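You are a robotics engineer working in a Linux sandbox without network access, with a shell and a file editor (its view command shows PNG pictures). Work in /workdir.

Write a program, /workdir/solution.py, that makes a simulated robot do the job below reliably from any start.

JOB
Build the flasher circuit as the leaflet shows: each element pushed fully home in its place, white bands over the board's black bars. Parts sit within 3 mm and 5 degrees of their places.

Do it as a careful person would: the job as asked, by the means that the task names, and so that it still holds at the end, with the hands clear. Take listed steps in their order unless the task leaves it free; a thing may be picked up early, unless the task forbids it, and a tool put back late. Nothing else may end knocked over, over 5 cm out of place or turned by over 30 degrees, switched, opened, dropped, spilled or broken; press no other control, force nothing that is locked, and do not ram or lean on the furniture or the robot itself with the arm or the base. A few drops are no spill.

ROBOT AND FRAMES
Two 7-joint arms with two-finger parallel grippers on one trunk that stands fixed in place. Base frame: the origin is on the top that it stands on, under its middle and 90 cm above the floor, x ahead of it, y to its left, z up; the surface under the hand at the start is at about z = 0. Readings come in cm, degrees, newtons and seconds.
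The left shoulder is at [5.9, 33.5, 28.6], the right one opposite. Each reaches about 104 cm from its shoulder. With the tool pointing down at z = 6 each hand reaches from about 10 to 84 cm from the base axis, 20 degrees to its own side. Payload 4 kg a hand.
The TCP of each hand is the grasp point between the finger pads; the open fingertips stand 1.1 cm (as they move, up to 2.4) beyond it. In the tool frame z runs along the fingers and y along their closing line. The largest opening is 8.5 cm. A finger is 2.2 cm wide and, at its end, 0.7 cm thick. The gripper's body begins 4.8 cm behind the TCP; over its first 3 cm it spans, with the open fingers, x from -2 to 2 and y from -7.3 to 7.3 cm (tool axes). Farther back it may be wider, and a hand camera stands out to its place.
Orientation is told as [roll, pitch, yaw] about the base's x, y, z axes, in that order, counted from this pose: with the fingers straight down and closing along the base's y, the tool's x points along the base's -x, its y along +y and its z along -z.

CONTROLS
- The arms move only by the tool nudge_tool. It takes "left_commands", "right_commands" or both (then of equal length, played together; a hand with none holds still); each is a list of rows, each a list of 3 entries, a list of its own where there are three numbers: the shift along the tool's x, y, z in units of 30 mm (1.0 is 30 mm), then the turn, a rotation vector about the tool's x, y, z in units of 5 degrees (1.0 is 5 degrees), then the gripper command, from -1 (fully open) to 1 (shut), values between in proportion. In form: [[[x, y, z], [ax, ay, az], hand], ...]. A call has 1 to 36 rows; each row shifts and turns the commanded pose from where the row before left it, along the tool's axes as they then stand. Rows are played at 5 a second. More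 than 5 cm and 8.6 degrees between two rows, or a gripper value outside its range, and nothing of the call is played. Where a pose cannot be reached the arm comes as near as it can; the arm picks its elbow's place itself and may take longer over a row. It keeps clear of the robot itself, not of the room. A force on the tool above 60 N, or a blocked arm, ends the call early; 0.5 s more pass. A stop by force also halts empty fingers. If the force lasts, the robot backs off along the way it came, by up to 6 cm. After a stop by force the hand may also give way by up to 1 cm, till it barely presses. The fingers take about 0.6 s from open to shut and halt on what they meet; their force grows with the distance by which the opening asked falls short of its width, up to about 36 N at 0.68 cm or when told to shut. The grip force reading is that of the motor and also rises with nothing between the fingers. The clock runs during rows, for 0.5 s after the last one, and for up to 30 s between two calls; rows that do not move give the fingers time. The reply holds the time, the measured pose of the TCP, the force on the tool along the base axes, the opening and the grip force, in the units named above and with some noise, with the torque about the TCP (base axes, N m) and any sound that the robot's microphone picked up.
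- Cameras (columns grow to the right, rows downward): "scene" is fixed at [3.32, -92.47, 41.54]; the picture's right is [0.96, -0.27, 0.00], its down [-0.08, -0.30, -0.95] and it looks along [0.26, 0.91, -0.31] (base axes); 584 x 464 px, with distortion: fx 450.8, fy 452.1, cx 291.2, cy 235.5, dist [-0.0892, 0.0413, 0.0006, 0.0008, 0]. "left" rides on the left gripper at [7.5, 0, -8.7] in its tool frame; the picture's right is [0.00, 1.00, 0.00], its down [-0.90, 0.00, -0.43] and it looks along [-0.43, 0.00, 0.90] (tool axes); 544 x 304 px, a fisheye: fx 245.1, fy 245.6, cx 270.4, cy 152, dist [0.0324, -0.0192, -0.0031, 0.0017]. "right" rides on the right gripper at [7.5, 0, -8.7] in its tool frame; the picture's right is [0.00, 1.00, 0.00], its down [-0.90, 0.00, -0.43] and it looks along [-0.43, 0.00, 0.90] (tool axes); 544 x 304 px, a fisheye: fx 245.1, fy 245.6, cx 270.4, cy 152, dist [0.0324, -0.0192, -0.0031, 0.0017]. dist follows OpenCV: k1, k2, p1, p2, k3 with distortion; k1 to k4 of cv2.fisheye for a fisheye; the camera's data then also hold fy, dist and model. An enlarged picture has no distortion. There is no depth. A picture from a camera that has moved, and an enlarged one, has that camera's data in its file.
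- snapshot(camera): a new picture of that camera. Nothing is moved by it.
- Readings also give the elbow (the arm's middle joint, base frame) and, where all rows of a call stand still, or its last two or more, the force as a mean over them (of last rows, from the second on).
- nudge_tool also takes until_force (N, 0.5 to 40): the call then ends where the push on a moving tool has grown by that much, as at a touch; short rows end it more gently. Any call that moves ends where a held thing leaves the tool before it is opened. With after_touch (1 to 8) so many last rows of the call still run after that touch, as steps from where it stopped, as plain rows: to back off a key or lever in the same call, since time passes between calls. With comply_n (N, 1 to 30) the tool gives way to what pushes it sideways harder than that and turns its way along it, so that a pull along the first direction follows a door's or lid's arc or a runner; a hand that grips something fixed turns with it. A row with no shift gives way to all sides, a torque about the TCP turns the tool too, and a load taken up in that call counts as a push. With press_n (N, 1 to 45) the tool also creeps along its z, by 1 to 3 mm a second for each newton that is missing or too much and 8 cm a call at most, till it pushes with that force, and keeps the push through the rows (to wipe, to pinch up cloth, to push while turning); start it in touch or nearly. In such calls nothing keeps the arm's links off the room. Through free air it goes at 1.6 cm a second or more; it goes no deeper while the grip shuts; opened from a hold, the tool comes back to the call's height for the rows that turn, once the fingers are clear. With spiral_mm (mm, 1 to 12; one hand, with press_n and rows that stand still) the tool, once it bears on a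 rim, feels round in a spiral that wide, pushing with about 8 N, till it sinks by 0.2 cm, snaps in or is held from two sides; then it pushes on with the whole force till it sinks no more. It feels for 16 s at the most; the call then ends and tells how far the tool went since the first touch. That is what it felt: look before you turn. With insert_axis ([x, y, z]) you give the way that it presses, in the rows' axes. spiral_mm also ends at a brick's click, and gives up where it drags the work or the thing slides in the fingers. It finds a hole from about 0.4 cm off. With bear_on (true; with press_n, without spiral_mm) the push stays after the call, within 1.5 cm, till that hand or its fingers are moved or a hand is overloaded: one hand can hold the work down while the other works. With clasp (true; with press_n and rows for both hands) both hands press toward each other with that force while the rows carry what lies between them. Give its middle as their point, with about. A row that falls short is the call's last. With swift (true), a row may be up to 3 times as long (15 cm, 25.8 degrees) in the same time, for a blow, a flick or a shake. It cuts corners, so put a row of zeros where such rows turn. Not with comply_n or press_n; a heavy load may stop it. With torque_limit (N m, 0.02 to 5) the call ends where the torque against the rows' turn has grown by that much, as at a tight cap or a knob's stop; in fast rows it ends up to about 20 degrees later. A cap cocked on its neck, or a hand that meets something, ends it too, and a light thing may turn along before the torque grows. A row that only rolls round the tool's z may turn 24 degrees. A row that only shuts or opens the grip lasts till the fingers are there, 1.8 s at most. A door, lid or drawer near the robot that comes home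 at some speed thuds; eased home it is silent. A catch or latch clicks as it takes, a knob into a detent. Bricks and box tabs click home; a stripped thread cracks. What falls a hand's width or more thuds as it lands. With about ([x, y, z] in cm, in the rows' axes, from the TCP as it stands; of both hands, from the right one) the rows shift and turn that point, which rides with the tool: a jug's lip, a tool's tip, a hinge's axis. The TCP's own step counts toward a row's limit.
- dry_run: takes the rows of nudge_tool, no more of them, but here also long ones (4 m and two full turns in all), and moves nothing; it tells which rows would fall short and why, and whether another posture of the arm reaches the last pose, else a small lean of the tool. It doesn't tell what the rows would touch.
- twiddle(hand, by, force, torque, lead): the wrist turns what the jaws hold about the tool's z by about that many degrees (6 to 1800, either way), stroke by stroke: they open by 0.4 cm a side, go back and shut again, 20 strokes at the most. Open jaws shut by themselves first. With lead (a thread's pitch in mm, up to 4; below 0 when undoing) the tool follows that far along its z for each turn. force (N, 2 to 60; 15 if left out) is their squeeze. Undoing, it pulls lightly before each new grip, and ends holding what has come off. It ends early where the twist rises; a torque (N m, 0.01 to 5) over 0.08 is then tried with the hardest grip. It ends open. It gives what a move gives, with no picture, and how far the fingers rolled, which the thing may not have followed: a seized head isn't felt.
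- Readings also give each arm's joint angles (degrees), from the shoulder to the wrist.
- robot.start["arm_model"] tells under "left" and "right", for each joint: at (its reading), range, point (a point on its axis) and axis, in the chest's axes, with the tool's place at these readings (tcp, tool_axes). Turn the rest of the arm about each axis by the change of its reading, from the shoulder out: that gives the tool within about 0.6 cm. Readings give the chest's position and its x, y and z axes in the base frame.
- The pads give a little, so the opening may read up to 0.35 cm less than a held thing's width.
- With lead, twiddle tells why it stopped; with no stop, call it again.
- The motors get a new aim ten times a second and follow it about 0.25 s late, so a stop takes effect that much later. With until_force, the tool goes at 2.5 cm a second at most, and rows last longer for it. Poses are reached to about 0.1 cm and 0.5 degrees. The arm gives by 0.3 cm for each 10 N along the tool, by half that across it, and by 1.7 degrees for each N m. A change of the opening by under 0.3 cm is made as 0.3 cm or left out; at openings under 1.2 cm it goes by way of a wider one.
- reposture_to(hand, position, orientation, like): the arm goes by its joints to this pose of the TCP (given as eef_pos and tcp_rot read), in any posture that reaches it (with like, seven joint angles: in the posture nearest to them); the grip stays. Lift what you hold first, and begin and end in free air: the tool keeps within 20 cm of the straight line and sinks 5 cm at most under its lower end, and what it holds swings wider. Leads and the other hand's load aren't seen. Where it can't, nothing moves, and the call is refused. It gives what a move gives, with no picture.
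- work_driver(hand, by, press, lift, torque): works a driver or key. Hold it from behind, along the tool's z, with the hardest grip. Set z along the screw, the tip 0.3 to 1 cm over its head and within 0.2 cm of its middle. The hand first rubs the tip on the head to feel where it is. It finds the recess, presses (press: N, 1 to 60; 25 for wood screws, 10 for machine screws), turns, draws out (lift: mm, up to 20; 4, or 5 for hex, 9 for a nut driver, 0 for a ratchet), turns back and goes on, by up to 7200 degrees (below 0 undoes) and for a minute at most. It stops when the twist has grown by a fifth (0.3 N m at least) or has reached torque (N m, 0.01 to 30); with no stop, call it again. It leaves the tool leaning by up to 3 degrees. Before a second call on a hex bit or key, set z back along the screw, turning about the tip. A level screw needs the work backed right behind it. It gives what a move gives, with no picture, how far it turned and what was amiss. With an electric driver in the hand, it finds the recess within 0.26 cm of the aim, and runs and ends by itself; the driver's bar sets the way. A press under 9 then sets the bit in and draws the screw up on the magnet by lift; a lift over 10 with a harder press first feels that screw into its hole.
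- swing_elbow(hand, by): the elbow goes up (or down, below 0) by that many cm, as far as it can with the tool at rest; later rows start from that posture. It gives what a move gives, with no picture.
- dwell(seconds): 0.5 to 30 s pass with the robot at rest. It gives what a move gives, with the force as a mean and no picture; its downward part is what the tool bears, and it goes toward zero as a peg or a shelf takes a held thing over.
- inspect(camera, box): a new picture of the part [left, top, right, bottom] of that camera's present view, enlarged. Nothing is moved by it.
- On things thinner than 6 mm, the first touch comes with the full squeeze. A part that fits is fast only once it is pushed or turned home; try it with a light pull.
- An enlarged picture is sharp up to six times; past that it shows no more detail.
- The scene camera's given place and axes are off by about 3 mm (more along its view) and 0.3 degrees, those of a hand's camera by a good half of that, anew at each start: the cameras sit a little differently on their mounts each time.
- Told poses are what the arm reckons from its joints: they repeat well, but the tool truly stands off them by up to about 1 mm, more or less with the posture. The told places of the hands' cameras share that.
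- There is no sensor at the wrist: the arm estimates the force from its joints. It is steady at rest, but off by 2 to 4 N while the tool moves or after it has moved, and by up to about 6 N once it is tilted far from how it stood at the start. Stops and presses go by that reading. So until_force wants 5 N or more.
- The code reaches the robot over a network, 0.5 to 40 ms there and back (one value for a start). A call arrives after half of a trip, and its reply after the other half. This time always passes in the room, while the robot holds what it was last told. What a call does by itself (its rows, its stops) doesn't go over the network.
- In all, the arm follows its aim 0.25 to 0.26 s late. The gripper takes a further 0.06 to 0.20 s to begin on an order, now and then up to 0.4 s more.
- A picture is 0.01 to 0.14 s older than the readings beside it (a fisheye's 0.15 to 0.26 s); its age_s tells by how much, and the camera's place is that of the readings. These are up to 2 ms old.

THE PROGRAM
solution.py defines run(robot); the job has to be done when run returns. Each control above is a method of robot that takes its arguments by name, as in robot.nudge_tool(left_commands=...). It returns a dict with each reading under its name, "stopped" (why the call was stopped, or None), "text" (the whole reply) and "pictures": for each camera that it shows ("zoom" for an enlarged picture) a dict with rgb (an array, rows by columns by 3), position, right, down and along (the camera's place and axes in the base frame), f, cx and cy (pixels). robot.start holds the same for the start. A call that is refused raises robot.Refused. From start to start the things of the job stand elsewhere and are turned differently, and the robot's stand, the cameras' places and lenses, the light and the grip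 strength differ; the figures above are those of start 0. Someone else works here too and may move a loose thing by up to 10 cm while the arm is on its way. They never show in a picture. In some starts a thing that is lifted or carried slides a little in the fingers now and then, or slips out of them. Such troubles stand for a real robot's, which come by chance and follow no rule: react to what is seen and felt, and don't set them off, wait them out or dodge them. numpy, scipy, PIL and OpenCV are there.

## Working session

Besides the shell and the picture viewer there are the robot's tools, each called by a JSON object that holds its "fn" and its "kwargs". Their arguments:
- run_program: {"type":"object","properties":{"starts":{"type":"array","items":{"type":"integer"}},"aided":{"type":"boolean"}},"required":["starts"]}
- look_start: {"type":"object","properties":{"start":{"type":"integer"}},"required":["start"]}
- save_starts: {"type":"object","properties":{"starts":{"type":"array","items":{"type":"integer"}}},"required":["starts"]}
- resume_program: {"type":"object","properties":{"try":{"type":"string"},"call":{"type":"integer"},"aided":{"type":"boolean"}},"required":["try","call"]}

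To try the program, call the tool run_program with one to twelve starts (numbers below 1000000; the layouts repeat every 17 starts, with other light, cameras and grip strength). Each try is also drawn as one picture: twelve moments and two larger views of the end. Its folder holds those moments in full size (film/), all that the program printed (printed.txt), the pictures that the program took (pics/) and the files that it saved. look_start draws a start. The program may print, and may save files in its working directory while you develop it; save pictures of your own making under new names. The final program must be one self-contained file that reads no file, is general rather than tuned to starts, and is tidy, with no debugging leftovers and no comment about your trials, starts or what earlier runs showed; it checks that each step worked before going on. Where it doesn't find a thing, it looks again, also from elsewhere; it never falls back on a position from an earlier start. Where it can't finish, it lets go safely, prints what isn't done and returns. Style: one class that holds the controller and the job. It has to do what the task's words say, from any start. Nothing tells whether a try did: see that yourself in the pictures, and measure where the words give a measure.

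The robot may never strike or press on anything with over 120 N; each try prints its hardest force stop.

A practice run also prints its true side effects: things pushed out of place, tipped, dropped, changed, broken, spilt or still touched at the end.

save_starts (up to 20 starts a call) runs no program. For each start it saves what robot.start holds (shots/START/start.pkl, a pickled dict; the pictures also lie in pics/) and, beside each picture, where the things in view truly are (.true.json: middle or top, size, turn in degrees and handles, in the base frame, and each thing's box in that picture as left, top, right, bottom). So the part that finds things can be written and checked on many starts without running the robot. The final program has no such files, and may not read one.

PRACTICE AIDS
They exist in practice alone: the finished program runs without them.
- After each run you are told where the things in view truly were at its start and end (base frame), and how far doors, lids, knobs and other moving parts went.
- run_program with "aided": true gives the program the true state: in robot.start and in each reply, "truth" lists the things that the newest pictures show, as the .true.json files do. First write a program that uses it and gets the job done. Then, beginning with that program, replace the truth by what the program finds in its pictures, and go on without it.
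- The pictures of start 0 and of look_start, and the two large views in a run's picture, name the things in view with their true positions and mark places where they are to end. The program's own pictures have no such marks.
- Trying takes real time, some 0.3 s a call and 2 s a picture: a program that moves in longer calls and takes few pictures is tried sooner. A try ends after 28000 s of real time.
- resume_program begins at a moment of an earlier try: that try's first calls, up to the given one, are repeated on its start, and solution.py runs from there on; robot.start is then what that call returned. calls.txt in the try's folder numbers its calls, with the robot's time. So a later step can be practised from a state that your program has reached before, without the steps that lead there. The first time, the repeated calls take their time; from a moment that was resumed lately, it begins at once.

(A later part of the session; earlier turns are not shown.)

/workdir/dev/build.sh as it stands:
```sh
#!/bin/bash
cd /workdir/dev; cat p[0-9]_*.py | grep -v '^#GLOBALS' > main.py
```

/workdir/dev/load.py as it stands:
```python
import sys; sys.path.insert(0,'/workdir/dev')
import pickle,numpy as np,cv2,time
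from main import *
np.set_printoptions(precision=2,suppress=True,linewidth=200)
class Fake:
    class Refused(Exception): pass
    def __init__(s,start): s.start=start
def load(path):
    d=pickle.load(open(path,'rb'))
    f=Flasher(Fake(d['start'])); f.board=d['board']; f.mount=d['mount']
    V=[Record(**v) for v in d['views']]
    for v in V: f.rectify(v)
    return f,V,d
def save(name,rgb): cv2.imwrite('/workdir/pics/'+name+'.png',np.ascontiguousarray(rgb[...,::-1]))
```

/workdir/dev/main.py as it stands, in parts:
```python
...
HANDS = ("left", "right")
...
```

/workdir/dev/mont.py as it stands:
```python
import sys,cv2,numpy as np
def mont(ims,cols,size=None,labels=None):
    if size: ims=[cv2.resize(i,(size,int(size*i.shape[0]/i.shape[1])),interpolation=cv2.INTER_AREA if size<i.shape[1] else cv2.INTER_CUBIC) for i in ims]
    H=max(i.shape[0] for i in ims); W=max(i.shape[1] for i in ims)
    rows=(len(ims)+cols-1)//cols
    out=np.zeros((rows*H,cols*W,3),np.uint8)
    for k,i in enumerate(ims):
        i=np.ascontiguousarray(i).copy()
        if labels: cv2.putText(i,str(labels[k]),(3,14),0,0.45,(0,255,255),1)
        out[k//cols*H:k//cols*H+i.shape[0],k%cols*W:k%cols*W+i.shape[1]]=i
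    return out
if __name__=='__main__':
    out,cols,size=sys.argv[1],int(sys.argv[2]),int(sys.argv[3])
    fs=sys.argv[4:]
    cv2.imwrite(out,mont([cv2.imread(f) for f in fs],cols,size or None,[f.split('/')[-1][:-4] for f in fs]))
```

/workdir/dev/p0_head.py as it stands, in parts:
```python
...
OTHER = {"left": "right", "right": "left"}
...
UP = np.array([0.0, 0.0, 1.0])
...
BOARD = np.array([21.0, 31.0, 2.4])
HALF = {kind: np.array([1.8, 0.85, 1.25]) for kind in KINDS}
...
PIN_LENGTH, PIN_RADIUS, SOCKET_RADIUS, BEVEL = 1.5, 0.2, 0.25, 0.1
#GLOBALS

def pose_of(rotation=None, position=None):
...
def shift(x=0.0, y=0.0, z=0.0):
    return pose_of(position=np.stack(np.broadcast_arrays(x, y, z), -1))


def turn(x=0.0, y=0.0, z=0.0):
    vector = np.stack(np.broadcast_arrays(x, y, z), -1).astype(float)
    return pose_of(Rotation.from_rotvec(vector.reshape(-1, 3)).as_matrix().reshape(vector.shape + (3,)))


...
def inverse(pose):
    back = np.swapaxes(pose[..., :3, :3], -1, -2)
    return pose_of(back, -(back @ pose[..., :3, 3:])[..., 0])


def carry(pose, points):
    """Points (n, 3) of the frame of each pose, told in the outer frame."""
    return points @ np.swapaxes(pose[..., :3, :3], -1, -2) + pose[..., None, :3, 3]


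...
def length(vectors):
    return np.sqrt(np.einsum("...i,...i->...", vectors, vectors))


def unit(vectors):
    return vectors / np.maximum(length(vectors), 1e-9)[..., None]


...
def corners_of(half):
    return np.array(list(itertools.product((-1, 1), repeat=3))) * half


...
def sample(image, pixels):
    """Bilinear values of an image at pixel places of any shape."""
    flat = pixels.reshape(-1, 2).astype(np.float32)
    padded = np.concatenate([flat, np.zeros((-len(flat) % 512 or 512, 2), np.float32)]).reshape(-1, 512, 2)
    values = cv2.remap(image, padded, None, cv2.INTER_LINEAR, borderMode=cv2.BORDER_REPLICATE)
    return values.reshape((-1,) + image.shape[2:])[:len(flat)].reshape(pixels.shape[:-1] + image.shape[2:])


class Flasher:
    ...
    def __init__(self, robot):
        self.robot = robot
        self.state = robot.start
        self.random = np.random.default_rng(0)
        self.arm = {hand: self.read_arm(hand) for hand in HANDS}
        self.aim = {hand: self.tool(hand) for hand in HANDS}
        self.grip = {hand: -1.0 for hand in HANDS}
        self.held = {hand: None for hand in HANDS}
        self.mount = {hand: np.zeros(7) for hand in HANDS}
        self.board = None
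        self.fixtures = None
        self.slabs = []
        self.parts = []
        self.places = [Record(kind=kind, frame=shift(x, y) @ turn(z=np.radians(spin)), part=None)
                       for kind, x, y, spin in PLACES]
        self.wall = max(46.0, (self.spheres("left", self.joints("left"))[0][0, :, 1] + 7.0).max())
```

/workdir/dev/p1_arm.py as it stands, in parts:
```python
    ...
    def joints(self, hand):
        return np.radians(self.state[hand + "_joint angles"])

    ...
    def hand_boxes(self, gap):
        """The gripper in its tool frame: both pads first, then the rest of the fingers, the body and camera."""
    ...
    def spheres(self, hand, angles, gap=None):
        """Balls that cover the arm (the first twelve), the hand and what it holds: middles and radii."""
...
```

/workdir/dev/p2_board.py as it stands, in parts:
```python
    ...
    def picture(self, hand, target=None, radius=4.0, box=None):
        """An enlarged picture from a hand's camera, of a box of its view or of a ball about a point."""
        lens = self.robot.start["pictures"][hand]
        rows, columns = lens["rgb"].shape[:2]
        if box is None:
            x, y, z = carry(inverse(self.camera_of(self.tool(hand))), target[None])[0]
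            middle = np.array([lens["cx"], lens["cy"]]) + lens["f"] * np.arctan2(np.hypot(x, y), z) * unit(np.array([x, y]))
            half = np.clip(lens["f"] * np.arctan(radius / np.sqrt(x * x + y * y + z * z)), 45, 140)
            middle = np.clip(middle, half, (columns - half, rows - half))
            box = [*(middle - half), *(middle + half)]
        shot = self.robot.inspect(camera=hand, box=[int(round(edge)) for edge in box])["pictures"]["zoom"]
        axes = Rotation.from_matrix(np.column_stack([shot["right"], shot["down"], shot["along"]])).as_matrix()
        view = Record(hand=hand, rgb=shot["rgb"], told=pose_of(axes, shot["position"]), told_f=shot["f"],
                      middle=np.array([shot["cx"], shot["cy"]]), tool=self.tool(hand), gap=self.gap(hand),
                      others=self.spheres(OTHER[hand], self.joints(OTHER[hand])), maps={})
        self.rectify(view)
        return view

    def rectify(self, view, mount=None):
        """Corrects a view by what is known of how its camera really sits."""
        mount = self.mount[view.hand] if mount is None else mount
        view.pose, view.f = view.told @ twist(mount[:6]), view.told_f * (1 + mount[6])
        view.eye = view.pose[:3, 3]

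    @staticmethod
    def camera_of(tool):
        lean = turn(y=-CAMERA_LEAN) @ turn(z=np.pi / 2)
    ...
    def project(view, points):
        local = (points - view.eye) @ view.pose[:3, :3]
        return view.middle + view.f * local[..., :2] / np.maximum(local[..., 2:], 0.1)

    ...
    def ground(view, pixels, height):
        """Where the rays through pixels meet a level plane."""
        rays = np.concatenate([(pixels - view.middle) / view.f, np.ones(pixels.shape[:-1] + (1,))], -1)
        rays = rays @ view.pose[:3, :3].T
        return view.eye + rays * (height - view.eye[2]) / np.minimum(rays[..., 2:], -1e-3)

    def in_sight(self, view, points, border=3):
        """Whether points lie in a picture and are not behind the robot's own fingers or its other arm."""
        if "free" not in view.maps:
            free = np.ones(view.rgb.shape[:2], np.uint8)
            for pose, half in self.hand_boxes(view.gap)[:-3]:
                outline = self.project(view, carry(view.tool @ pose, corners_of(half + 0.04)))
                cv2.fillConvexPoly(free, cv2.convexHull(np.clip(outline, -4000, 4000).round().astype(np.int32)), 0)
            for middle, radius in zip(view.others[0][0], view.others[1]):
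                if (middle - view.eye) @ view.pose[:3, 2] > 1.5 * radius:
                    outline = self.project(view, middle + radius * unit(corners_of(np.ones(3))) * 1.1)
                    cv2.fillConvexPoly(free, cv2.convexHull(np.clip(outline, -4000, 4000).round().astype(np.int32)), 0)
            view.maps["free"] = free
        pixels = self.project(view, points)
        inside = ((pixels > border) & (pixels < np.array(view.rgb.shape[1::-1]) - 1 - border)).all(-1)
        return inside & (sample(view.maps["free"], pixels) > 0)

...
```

View /workdir/pics/a.png

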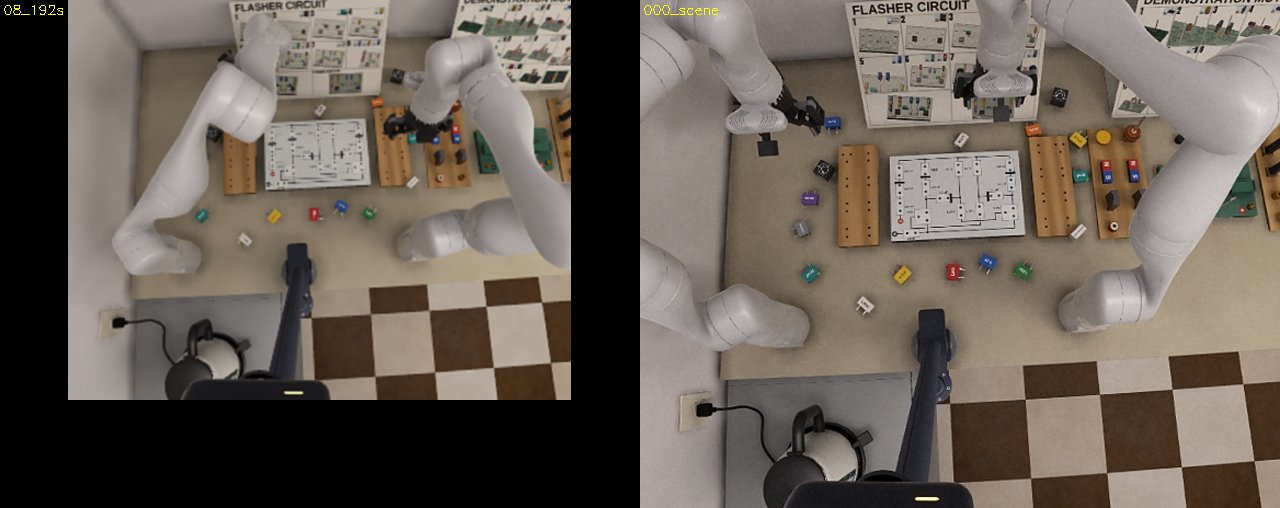

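```bash
cd /workdir/dev
cat >> load.py <<'EOF'
import glob
SETS=sorted(glob.glob('/workdir/runs/01[12]_start*/views.pkl'),key=lambda p:int(p.split('start')[1].split('/')[0]))
NAME={'plug-in transistor':'transistor','plug-in capacitor':'capacitor','red lamp module':'red lamp','green lamp module':'green lamp','bridging plug':'link','plug-in fuse':'fuse','plug-in diode':'diode','plug-in switch':'switch','yellow resistor':'yellow resistor','blue resistor':'blue resistor'}
def num(p): return int(p.split('start')[1].split('/')[0])
EOF
cat > t2.py <<'EOF'
from load import *
from collections import defaultdict
S=defaultdict(list)
def feat(c): 
    c=np.log(np.asarray(c,float)+4); return np.stack([c[...,0]-c[...,1],c[...,2]-c[...,1],c.mean(-1)],-1)
for p in SETS:
    f,V,d=load(p); G=f.board@shift(z=-2.4)
    g=np.mgrid[-28:26:1.0,-32:45:1.0,0:1].reshape(3,-1).T
    table=g[((np.abs(g[:,1])>30)|(g[:,0]<-14))&((g[:,0]<17)|(g[:,1]>25))&(g[:,1]>-31)&((g[:,0]>-20)|(np.abs(carry(G,g)[:,1]-15)<7))|((g[:,0]>14)&(g[:,0]<17)&(np.abs(g[:,1])<17))]
    board=np.mgrid[-9:9:1.0,-14:14:1.0,2.4:3].reshape(3,-1).T
    wood=np.mgrid[-9:12:1.0,-26:-20:1.0,2:3].reshape(3,-1).T; wood=np.vstack([wood,wood*[1,-1,1]])
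    row=defaultdict(list)
    for v in V[:d['n']]:
        def col(P,n):
            ok=f.in_sight(v,P)
            return feat(np.median(sample(v.rgb,f.project(v,P[ok])),0)) if ok.sum()>n else None
        t=col(carry(G,table),40)
        if t is None: continue
        row[v.hand].append(t)
        for name,P in (('board',board),('wood',wood)):
            c=col(carry(G,P),40)
            if c is not None: S[name].append(c-t)
        for e in d['truth']:
            c=np.array(e['centre']); c[2]=e['foot_top_z'][1]-0.3
            P=c+np.mgrid[-.5:.5:5j,-.5:.5:5j,0:1].reshape(3,-1).T
            c=col(P,20)
            if c is not None: S[NAME[e['name']]].append(c-t)
    print(num(p),*[f'{h} {np.median(row[h],0)} sd {np.std(row[h],0)}' for h in HANDS])
for k,a in S.items(): a=np.array(a); print(f'{k:16s}',len(a),np.quantile(a,0.1,0),np.median(a,0),np.quantile(a,0.9,0))
EOF
python3 t2.py
```

```text
17 left [ 0.12 -0.18  4.74] sd [0.01 0.01 0.08] right [ 0.15 -0.19  4.77] sd [0.01 0.01 0.07]
20 left [ 0.15 -0.27  4.82] sd [0.01 0.01 0.09] right [ 0.14 -0.26  4.73] sd [0.01 0.02 0.07]
21 left [ 0.12 -0.17  4.94] sd [0.01 0.01 0.06] right [ 0.15 -0.19  5.02] sd [0.01 0.01 0.05]
24 left [ 0.18 -0.24  4.59] sd [0.01 0.01 0.1 ] right [ 0.14 -0.21  4.58] sd [0.01 0.02 0.08]
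25 left [ 0.11 -0.16  4.81] sd [0.   0.01 0.08] right [ 0.17 -0.19  4.83] sd [0.01 0.01 0.12]
26 left [ 0.14 -0.19  4.63] sd [0.02 0.01 0.06] right [ 0.12 -0.19  4.69] sd [0.01 0.01 0.06]
27 left [ 0.14 -0.21  4.6 ] sd [0.01 0.01 0.08] right [ 0.14 -0.19  4.71] sd [0.01 0.01 0.08]
28 left [ 0.1  -0.12  4.86] sd [0.   0.01 0.06] right [ 0.09 -0.12  4.83] sd [0.01 0.01 0.1 ]
29 left [ 0.14 -0.18  4.76] sd [0.02 0.03 0.11] right [ 0.13 -0.18  4.82] sd [0.01 0.01 0.11]
30 left [ 0.13 -0.2   4.56] sd [0.01 0.03 0.06] right [ 0.14 -0.19  4.67] sd [0.02 0.02 0.08]
31 left [ 0.16 -0.24  4.47] sd [0.03 0.05 0.11] right [ 0.21 -0.25  4.65] sd [0.02 0.03 0.14]
32 left [ 0.1  -0.17  4.69] sd [0.   0.01 0.05] right [ 0.13 -0.18  4.78] sd [0.   0.01 0.05]
board            209 [-0.11  0.12  0.3 ] [-0.09  0.14  0.41] [-0.08  0.15  0.49]
wood             163 [ 0.16 -0.32 -0.24] [ 0.19 -0.3  -0.14] [ 0.21 -0.2  -0.05]
yellow resistor  174 [ 0.08 -1.16 -0.23] [ 0.11 -1.05 -0.08] [ 0.13 -0.71  0.08]
blue resistor    164 [-0.62  0.58 -0.44] [-0.53  0.69 -0.29] [-0.38  0.75 -0.09]
red lamp         90 [ 0.35  0.05 -0.63] [ 0.77  0.08 -0.33] [ 1.11  0.12 -0.03]
link             247 [-0.09  0.09  0.2 ] [-0.07  0.11  0.4 ] [-0.05  0.13  0.5 ]
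green lamp       67 [-0.86 -0.51 -0.62] [-0.63 -0.31 -0.35] [-0.32 -0.09  0.02]
transistor       154 [-0.08  0.11 -1.15] [-0.05  0.15 -0.96] [-0.01  0.2  -0.53]
capacitor        152 [-1.12  0.12 -0.5 ] [-1.02  0.14 -0.35] [-0.61  0.16 -0.1 ]
fuse             91 [ 0.12  0.56 -0.37] [ 0.24  0.75 -0.25] [ 0.28  0.8  -0.03]
diode            111 [ 0.38 -0.79 -0.43] [ 0.55 -0.71 -0.28] [ 0.59 -0.25 -0.02]
switch           102 [-0.11  0.16 -0.14] [-0.1   0.18 -0.07] [-0.09  0.2   0.03]
```

```bash
cd /workdir/dev; cat > t3.py <<'EOF'
from load import *
from mont import mont
ims=[];lab=[]
for p in SETS:
    if num(p) not in (24,25,20,27,28,17): continue
    f,V,d=load(p)
    for i,e in enumerate(d['truth']):
        if e['tilt']==0 and (e['centre'][2]>2.1 or num(p)==24):
            v=[v for v in V if getattr(v,'of',-1)==i][0]
            u,w=np.meshgrid(np.linspace(2.5,-2.5,250),np.linspace(2.5,-2.5,250),indexing='ij')
            top=e['foot_top_z'][0]+(3.4 if 'bridg' in e['name'] else 4.0)
            P=carry(shift(*e['centre'][:2],top)@turn(z=np.radians(e['yaw'])),np.stack([u,w,0*u],-1).reshape(-1,3)).reshape(250,250,3)
            ims.append(sample(v.rgb,f.project(v,P))[...,::-1]); lab.append(f"{num(p)} {NAME[e['name']]}")
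f,V,d=load(SETS[0])
for v in [v for v in V if getattr(v,'of',-1)==10]: ims.append(cv2.resize(v.rgb,(250,250))[...,::-1]); lab.append('17 link')
for k in ('027','043'): ims.append(cv2.resize(cv2.imread(f'/workdir/runs/010_start10/pics/{k}_zoom.png'),(250,250))); lab.append('hand')
cv2.imwrite('/workdir/pics/a.png',mont(ims,6,None,lab)); print(d['truth'][10])
EOF
python3 t3.py
```

```text
[ WARN:0@0.437] global loadsave.cpp:275 findDecoder imread_('/workdir/runs/010_start10/pics/027_zoom.png'): can't open/read file: check file path/integrity
Traceback (most recent call last):
  File "/workdir/dev/t3.py", line 16, in <module>
    for k in ('027','043'): ims.append(cv2.resize(cv2.imread(f'/workdir/runs/010_start10/pics/{k}_zoom.png'),(250,250))); lab.append('hand')
                                       ~~~~~~~~~~^^^^^^^^^^^^^^^^^^^^^^^^^^^^^^^^^^^^^^^^^^^^^^^^^^^^^^^^^^^^^^^^^^^^^^
cv2.error: OpenCV(4.12.0) /io/opencv/modules/imgproc/src/resize.cpp:4208: error: (-215:Assertion failed) !ssize.empty() in function 'resize'
```

View /workdir/pics/a.png

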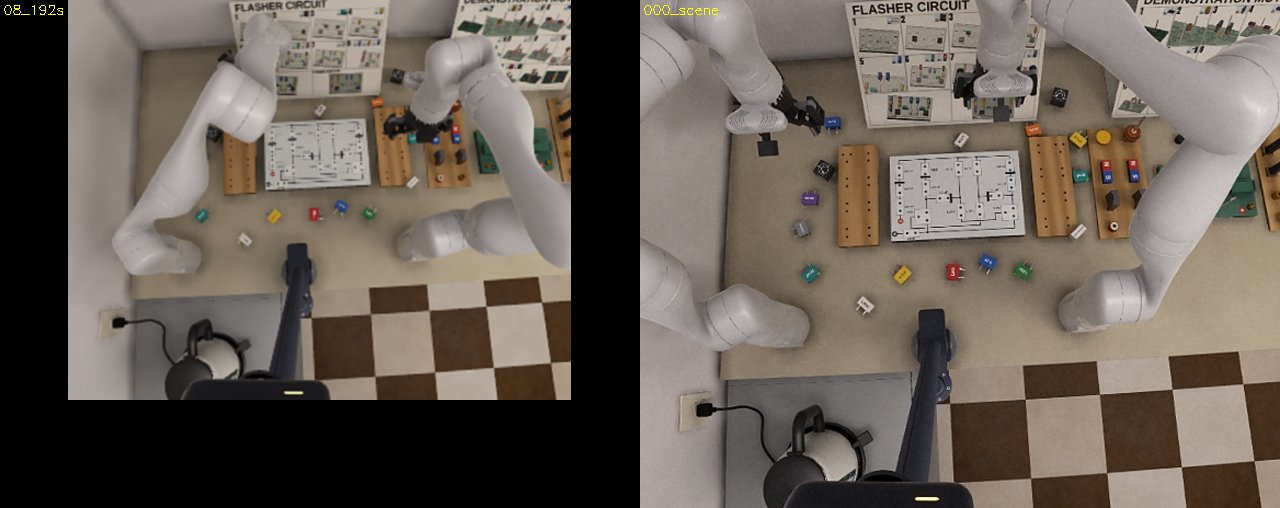

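```bash
cd /workdir/dev; sed -i "s#for k in ('027','043'): ims.append(cv2.resize(cv2.imread(f'/workdir/runs/010_start10/pics/{k}_zoom.png'),(250,250)))#for k in sorted(glob.glob('/workdir/runs/010_start10/pics/*zoom.png'))[-3:]: ims.append(cv2.resize(cv2.imread(k),(250,250)))#" t3.py && python3 t3.py
```

```text
{'name': 'bridging plug', 'centre': [24.0, -34.1, 2.2], 'size': [3.6, 1.7, 3.4], 'yaw': 131.0, 'tilt': 0, 'foot_top_z': [0.5, 3.9], 'box': [17, 20, 38, 48]}
```

View /workdir/pics/a.png

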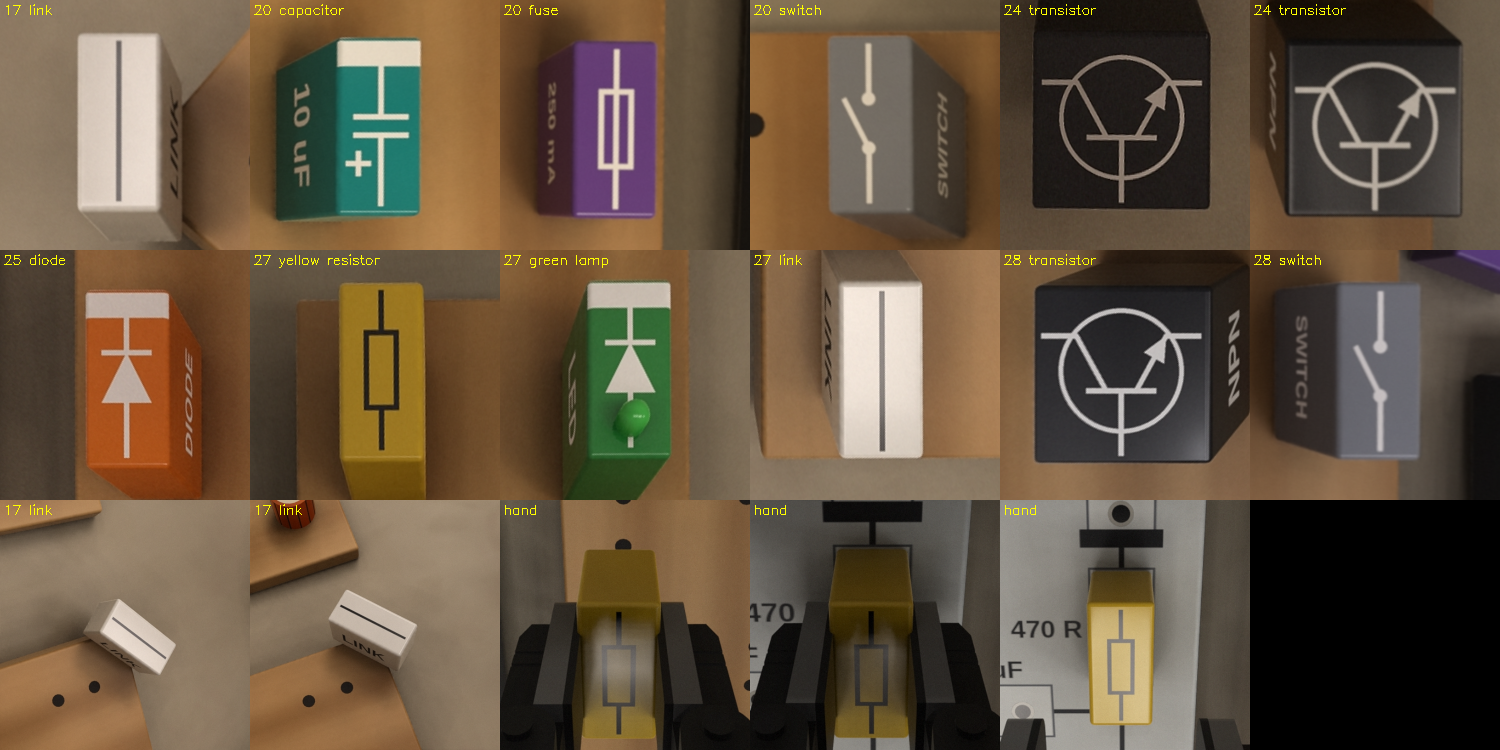

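```bash
cd /workdir/dev; python3 - <<'EOF'
s=open('p0_head.py').read()
s=s.replace('''#GLOBALS
''','''BAND = 0.55
SYMBOL = [((0, 0.42), (0, 1.65)), ((-0.65, 0.42), (0.65, 0.42)), ((0.3, 0.42), (0.95, -0.7)),
          ((-0.3, 0.42), (-0.95, -0.7)), ((0.95, -0.7), (1.55, -0.7)), ((-0.95, -0.7), (-1.55, -0.7))]
HALF.update({"rack": np.array([12.5, 4.8, 1.0]), "tray": np.array([14.0, 6.6, 0.35])})
LEAFLET_LEAN, LEAFLET_HEIGHT, LEAFLET_DEPTH = np.radians(30), 32.0, 19.5

# Colours beside the board's white, as logarithms: red over green, blue over green, brightness.
COLOURS = {
    "table": (0.09, -0.14, -0.41), "wood": (0.28, -0.44, -0.55), "link": (0.01, -0.02, 0.0),
    "switch": (-0.01, 0.04, -0.5), "transistor": (0.02, 0.02, -1.5), "capacitor": (-1.0, 0.0, -0.8),
    "yellow resistor": (0.2, -1.25, -0.55), "blue resistor": (-0.5, 0.58, -0.78), "fuse": (0.35, 0.64, -0.72),
    "green lamp": (-0.75, -0.62, -0.95), "red lamp": (1.15, -0.05, -0.98), "diode": (0.67, -0.9, -0.78),
}
NAMES = list(COLOURS)
NEUTRAL = ("link", "switch")
#GLOBALS
''')
s=s.replace('''        self.board = None
''','''        self.white = {hand: np.zeros(3, np.float32) for hand in HANDS}
        self.colours = dict(COLOURS)
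        self.board = None
''')
open('p0_head.py','w').write(s)
EOF
cat > p3_colour.py <<'EOF'

    # ---- colours ----

    @staticmethod
    def tone_of(rgb):
        red, green, blue = np.moveaxis(np.log(np.asarray(rgb, np.float32) + 4), -1, 0)
        return np.stack([red - green, blue - green, (red + green + blue) / 3], -1)

    def balance(self, views):
        """Learns each camera's white from the board, and the table's colour from the strip in front of it."""
        paper = carry(self.board, np.mgrid[-9:9:19j, -14:14:29j, 0:1].reshape(3, -1).T)
        strip = carry(self.board, np.mgrid[-22:-12:11j, -20:20:41j, 0:1].reshape(3, -1).T - UP * BOARD[2])
        whites, tables = {hand: [] for hand in HANDS}, []
        for view in views:
            seen = [points[self.in_sight(view, points)] for points in (paper, strip)]
            tones = [np.median(self.tone_of(sample(view.rgb, self.project(view, points))), 0)
                     for points in seen if len(points) > 60]
            if len(seen[0]) > 60:
                whites[view.hand].append(tones[0] * (1, 1, 0))
                tables += [tone - tones[0] for tone in tones[1:]]
        for hand in HANDS:
            self.white[hand] = np.median(whites[hand] or whites[OTHER[hand]], 0).astype(np.float32)
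        if tables:
            self.colours["table"] = tuple(np.median(tables, 0))

    def lit(self, view):
        """How bright white would be in each part of a picture, judged by the table, the wood and the board."""
        if "lit" not in view.maps:
            tones = self.tone_of(cv2.resize(view.rgb, (68, 68), interpolation=cv2.INTER_AREA)) - self.white[view.hand]
            pixels = (np.mgrid[0:68, 0:68].T + 0.5) * view.rgb.shape[0] / 68
            on_board = (np.abs(carry(inverse(self.board), self.ground(view, pixels, BOARD[2]))[..., :2])
                        < BOARD[:2] / 2).all(-1)
            guess, weight = np.zeros((2, 68, 68), np.float32)
            for name, where in (("table", ~on_board), ("wood", ~on_board), ("link", on_board)):
                match = where & (length(tones[..., :2] - self.colours[name][:2]) < 0.08)
                guess[match], weight[match] = tones[match, 2] - self.colours[name][2], 1.0
            usual = np.quantile(guess[weight > 0], 0.6) if weight.sum() > 50 else 5.1
            weight *= np.abs(guess - usual) < 0.4
            blur = np.clip(4.0 * view.f / view.eye[2] * 68 / view.rgb.shape[0], 4, 20)
            view.maps["lit"] = ((cv2.GaussianBlur(guess * weight, (0, 0), blur) + 0.02 * usual)
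                                / (cv2.GaussianBlur(weight, (0, 0), blur) + 0.02))
        return view.maps["lit"]

    def cut_out(self, view, low, high, scale):
        """A part of a picture, scaled, as a view of its own that holds tones in place of colours."""
        size = np.maximum(((high - low) * scale).astype(int), 2)
        pixels = np.mgrid[0:size[0], 0:size[1]].T / scale + low
        soft = cv2.GaussianBlur(view.rgb.astype(np.float32), (0, 0), max(0.6, 0.5 / scale))
        tones = self.tone_of(sample(soft, pixels)) - self.white[view.hand]
        tones[..., 2] -= sample(self.lit(view), (pixels + 0.5) * 68 / view.rgb.shape[0] - 0.5)
        return Record(pose=view.pose, eye=view.eye, f=view.f * scale, middle=(view.middle - low) * scale,
                      tones=tones, free=sample(self.free_of_robot(view), pixels) * np.float32(1))

    def unlikeness(self, tones):
        """How unlike each tone is to each of the known colours, allowing for shade and for glare."""
        def spaced(tone):
            strength = length(tone[..., :2])[..., None] + 1e-6
            return np.concatenate([tone[..., :2] * np.arcsinh(strength / 0.3) / strength * 8, tone[..., 2:] * 4], -1)

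        shade, glare = (grid.reshape(-1, 1) for grid in np.meshgrid((0.12, 0.25, 0.5, 1.0, 1.4), (0, 0.03, 0.09, 0.25)))
        rarity = (1.1 * np.log(shade) ** 2 + 14 * glare)[:, 0]
        flat, result = spaced(tones).reshape(-1, 3).astype(np.float32), []
        for red, blue, bright in self.colours.values():
            logs = np.array([red, 0, blue]) + bright - (red + blue) / 3
            looks = spaced(self.tone_of(200 * (shade * np.exp(2.2 * logs) + glare) ** (1 / 2.2) - 4) - UP * np.log(200))
            result.append((looks.astype(np.float32) @ flat.T * -2
                           + (length(looks) ** 2 + rarity).astype(np.float32)[:, None]).min(0))
        return (np.stack(result, -1) + length(flat)[:, None] ** 2).reshape(tones.shape[:-1] + (-1,))

    def labelled(self, view):
        """A whole picture at half size with the name of the likeliest colour at each pixel."""
        if "labelled" not in view.maps:
            small = self.cut_out(view, np.zeros(2), np.array(view.rgb.shape[1::-1]), 0.5)
            small.labels = np.where(small.free > 0, self.unlikeness(small.tones).argmin(-1), 255).astype(np.uint8)
            view.maps["labelled"] = small
        return view.maps["labelled"]
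EOF
python3 - <<'EOF'
s=open('/workdir/dev/p2_board.py').read()
a=s.index('    def in_sight('); b=s.index('    @staticmethod\n    def grey')
s=s[:a]+'''    def blot(self, view, image, corners):
        """Paints out what a convex thing covers in a picture."""
        if ((corners - view.eye) @ view.pose[:3, 2]).min() > 0.5:
            outline = np.clip(self.project(view, corners), -4000, 4000).round().astype(np.int32)
            cv2.fillConvexPoly(image, cv2.convexHull(outline), 0)

    def free_of_robot(self, view):
        """The part of a picture that shows neither the other arm nor, unless they hold something, the fingers."""
        if "free" not in view.maps:
            free = np.pad(np.ones(np.subtract(view.rgb.shape[:2], 4), np.uint8), 2)
            for pose, half in [] if view.holding else self.hand_boxes(view.gap)[:-3]:
                self.blot(view, free, carry(view.tool @ pose, corners_of(half + 0.04)))
            for middle, radius in zip(*view.others):
                self.blot(view, free, middle + 1.1 * radius * unit(corners_of(np.ones(3))))
            view.maps["free"] = free
        return view.maps["free"]

    def in_sight(self, view, points, border=3):
        """Whether points lie in a picture and are not behind the robot."""
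        pixels = self.project(view, points)
        inside = ((pixels > border) & (pixels < np.array(view.rgb.shape[1::-1]) - 1 - border)).all(-1)
        return inside & (sample(self.free_of_robot(view), pixels) > 0)

'''+s[b:]
s=s.replace('''                      others=self.spheres(OTHER[hand], self.joints(OTHER[hand])), maps={})
''','''                      holding=self.held[hand] is not None, others=(middles[0, :count], radii[:count]), maps={})
''').replace('''        view = Record(hand=hand,''','''        middles, radii = self.spheres(OTHER[hand], self.joints(OTHER[hand]))
        count = 12 if self.held[OTHER[hand]] is not None else len(radii)
        view = Record(hand=hand,''')
open('/workdir/dev/p2_board.py','w').write(s)
s=open('/workdir/dev/load.py').read()
s=s.replace("    for v in V: f.rectify(v)\n","""    for v in V:
        f.rectify(v)
        if not hasattr(v,'holding'): v.holding=False; v.others=(v.others[0][0],v.others[1])
""")
open('/workdir/dev/load.py','w').write(s)
EOF
./build.sh; cat > t4.py <<'EOF'
from load import *
from mont import mont
PAL=np.zeros((256,3),np.uint8); PAL[:12]=[(110,100,80),(170,110,50),(255,255,255),(130,160,190),(0,0,0),(0,200,200),(255,240,0),(0,60,255),(170,0,255),(0,200,0),(255,0,0),(255,130,0)]; PAL[255]=(255,150,200)
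ims=[]
for s,ids in ((31,(5,7,9,12,26,34)),(25,(5,7,9,12,26,34)),(21,(5,9,33,45,50,61))):
    f,V,d=load([p for p in SETS if num(p)==s][0]); f.balance(V[:d['n']]); print(f.white,f.colours['table'])
    t=time.time()
    ims+=[cv2.resize(V[i].rgb,(272,272),interpolation=cv2.INTER_AREA) for i in ids]+[PAL[f.labelled(V[i]).labels] for i in ids]
    print(time.time()-t)
save('a',mont(ims,6))
EOF
python3 t4.py
```

```text
{'left': array([ 0.07, -0.09,  0.  ], dtype=float32), 'right': array([ 0.12, -0.11,  0.  ], dtype=float32)} (np.float32(0.087150574), np.float32(-0.13459945), np.float32(-0.35126877))
0.17183184623718262
{'left': array([ 0.02, -0.02,  0.  ], dtype=float32), 'right': array([ 0.07, -0.05,  0.  ], dtype=float32)} (np.float32(0.08884668), np.float32(-0.13273501), np.float32(-0.29027367))
0.14723753929138184
{'left': array([ 0.03, -0.03,  0.  ], dtype=float32), 'right': array([ 0.06, -0.05,  0.  ], dtype=float32)} (np.float32(0.0848341), np.float32(-0.1322813), np.float32(-0.35628104))
0.10793733596801758
```

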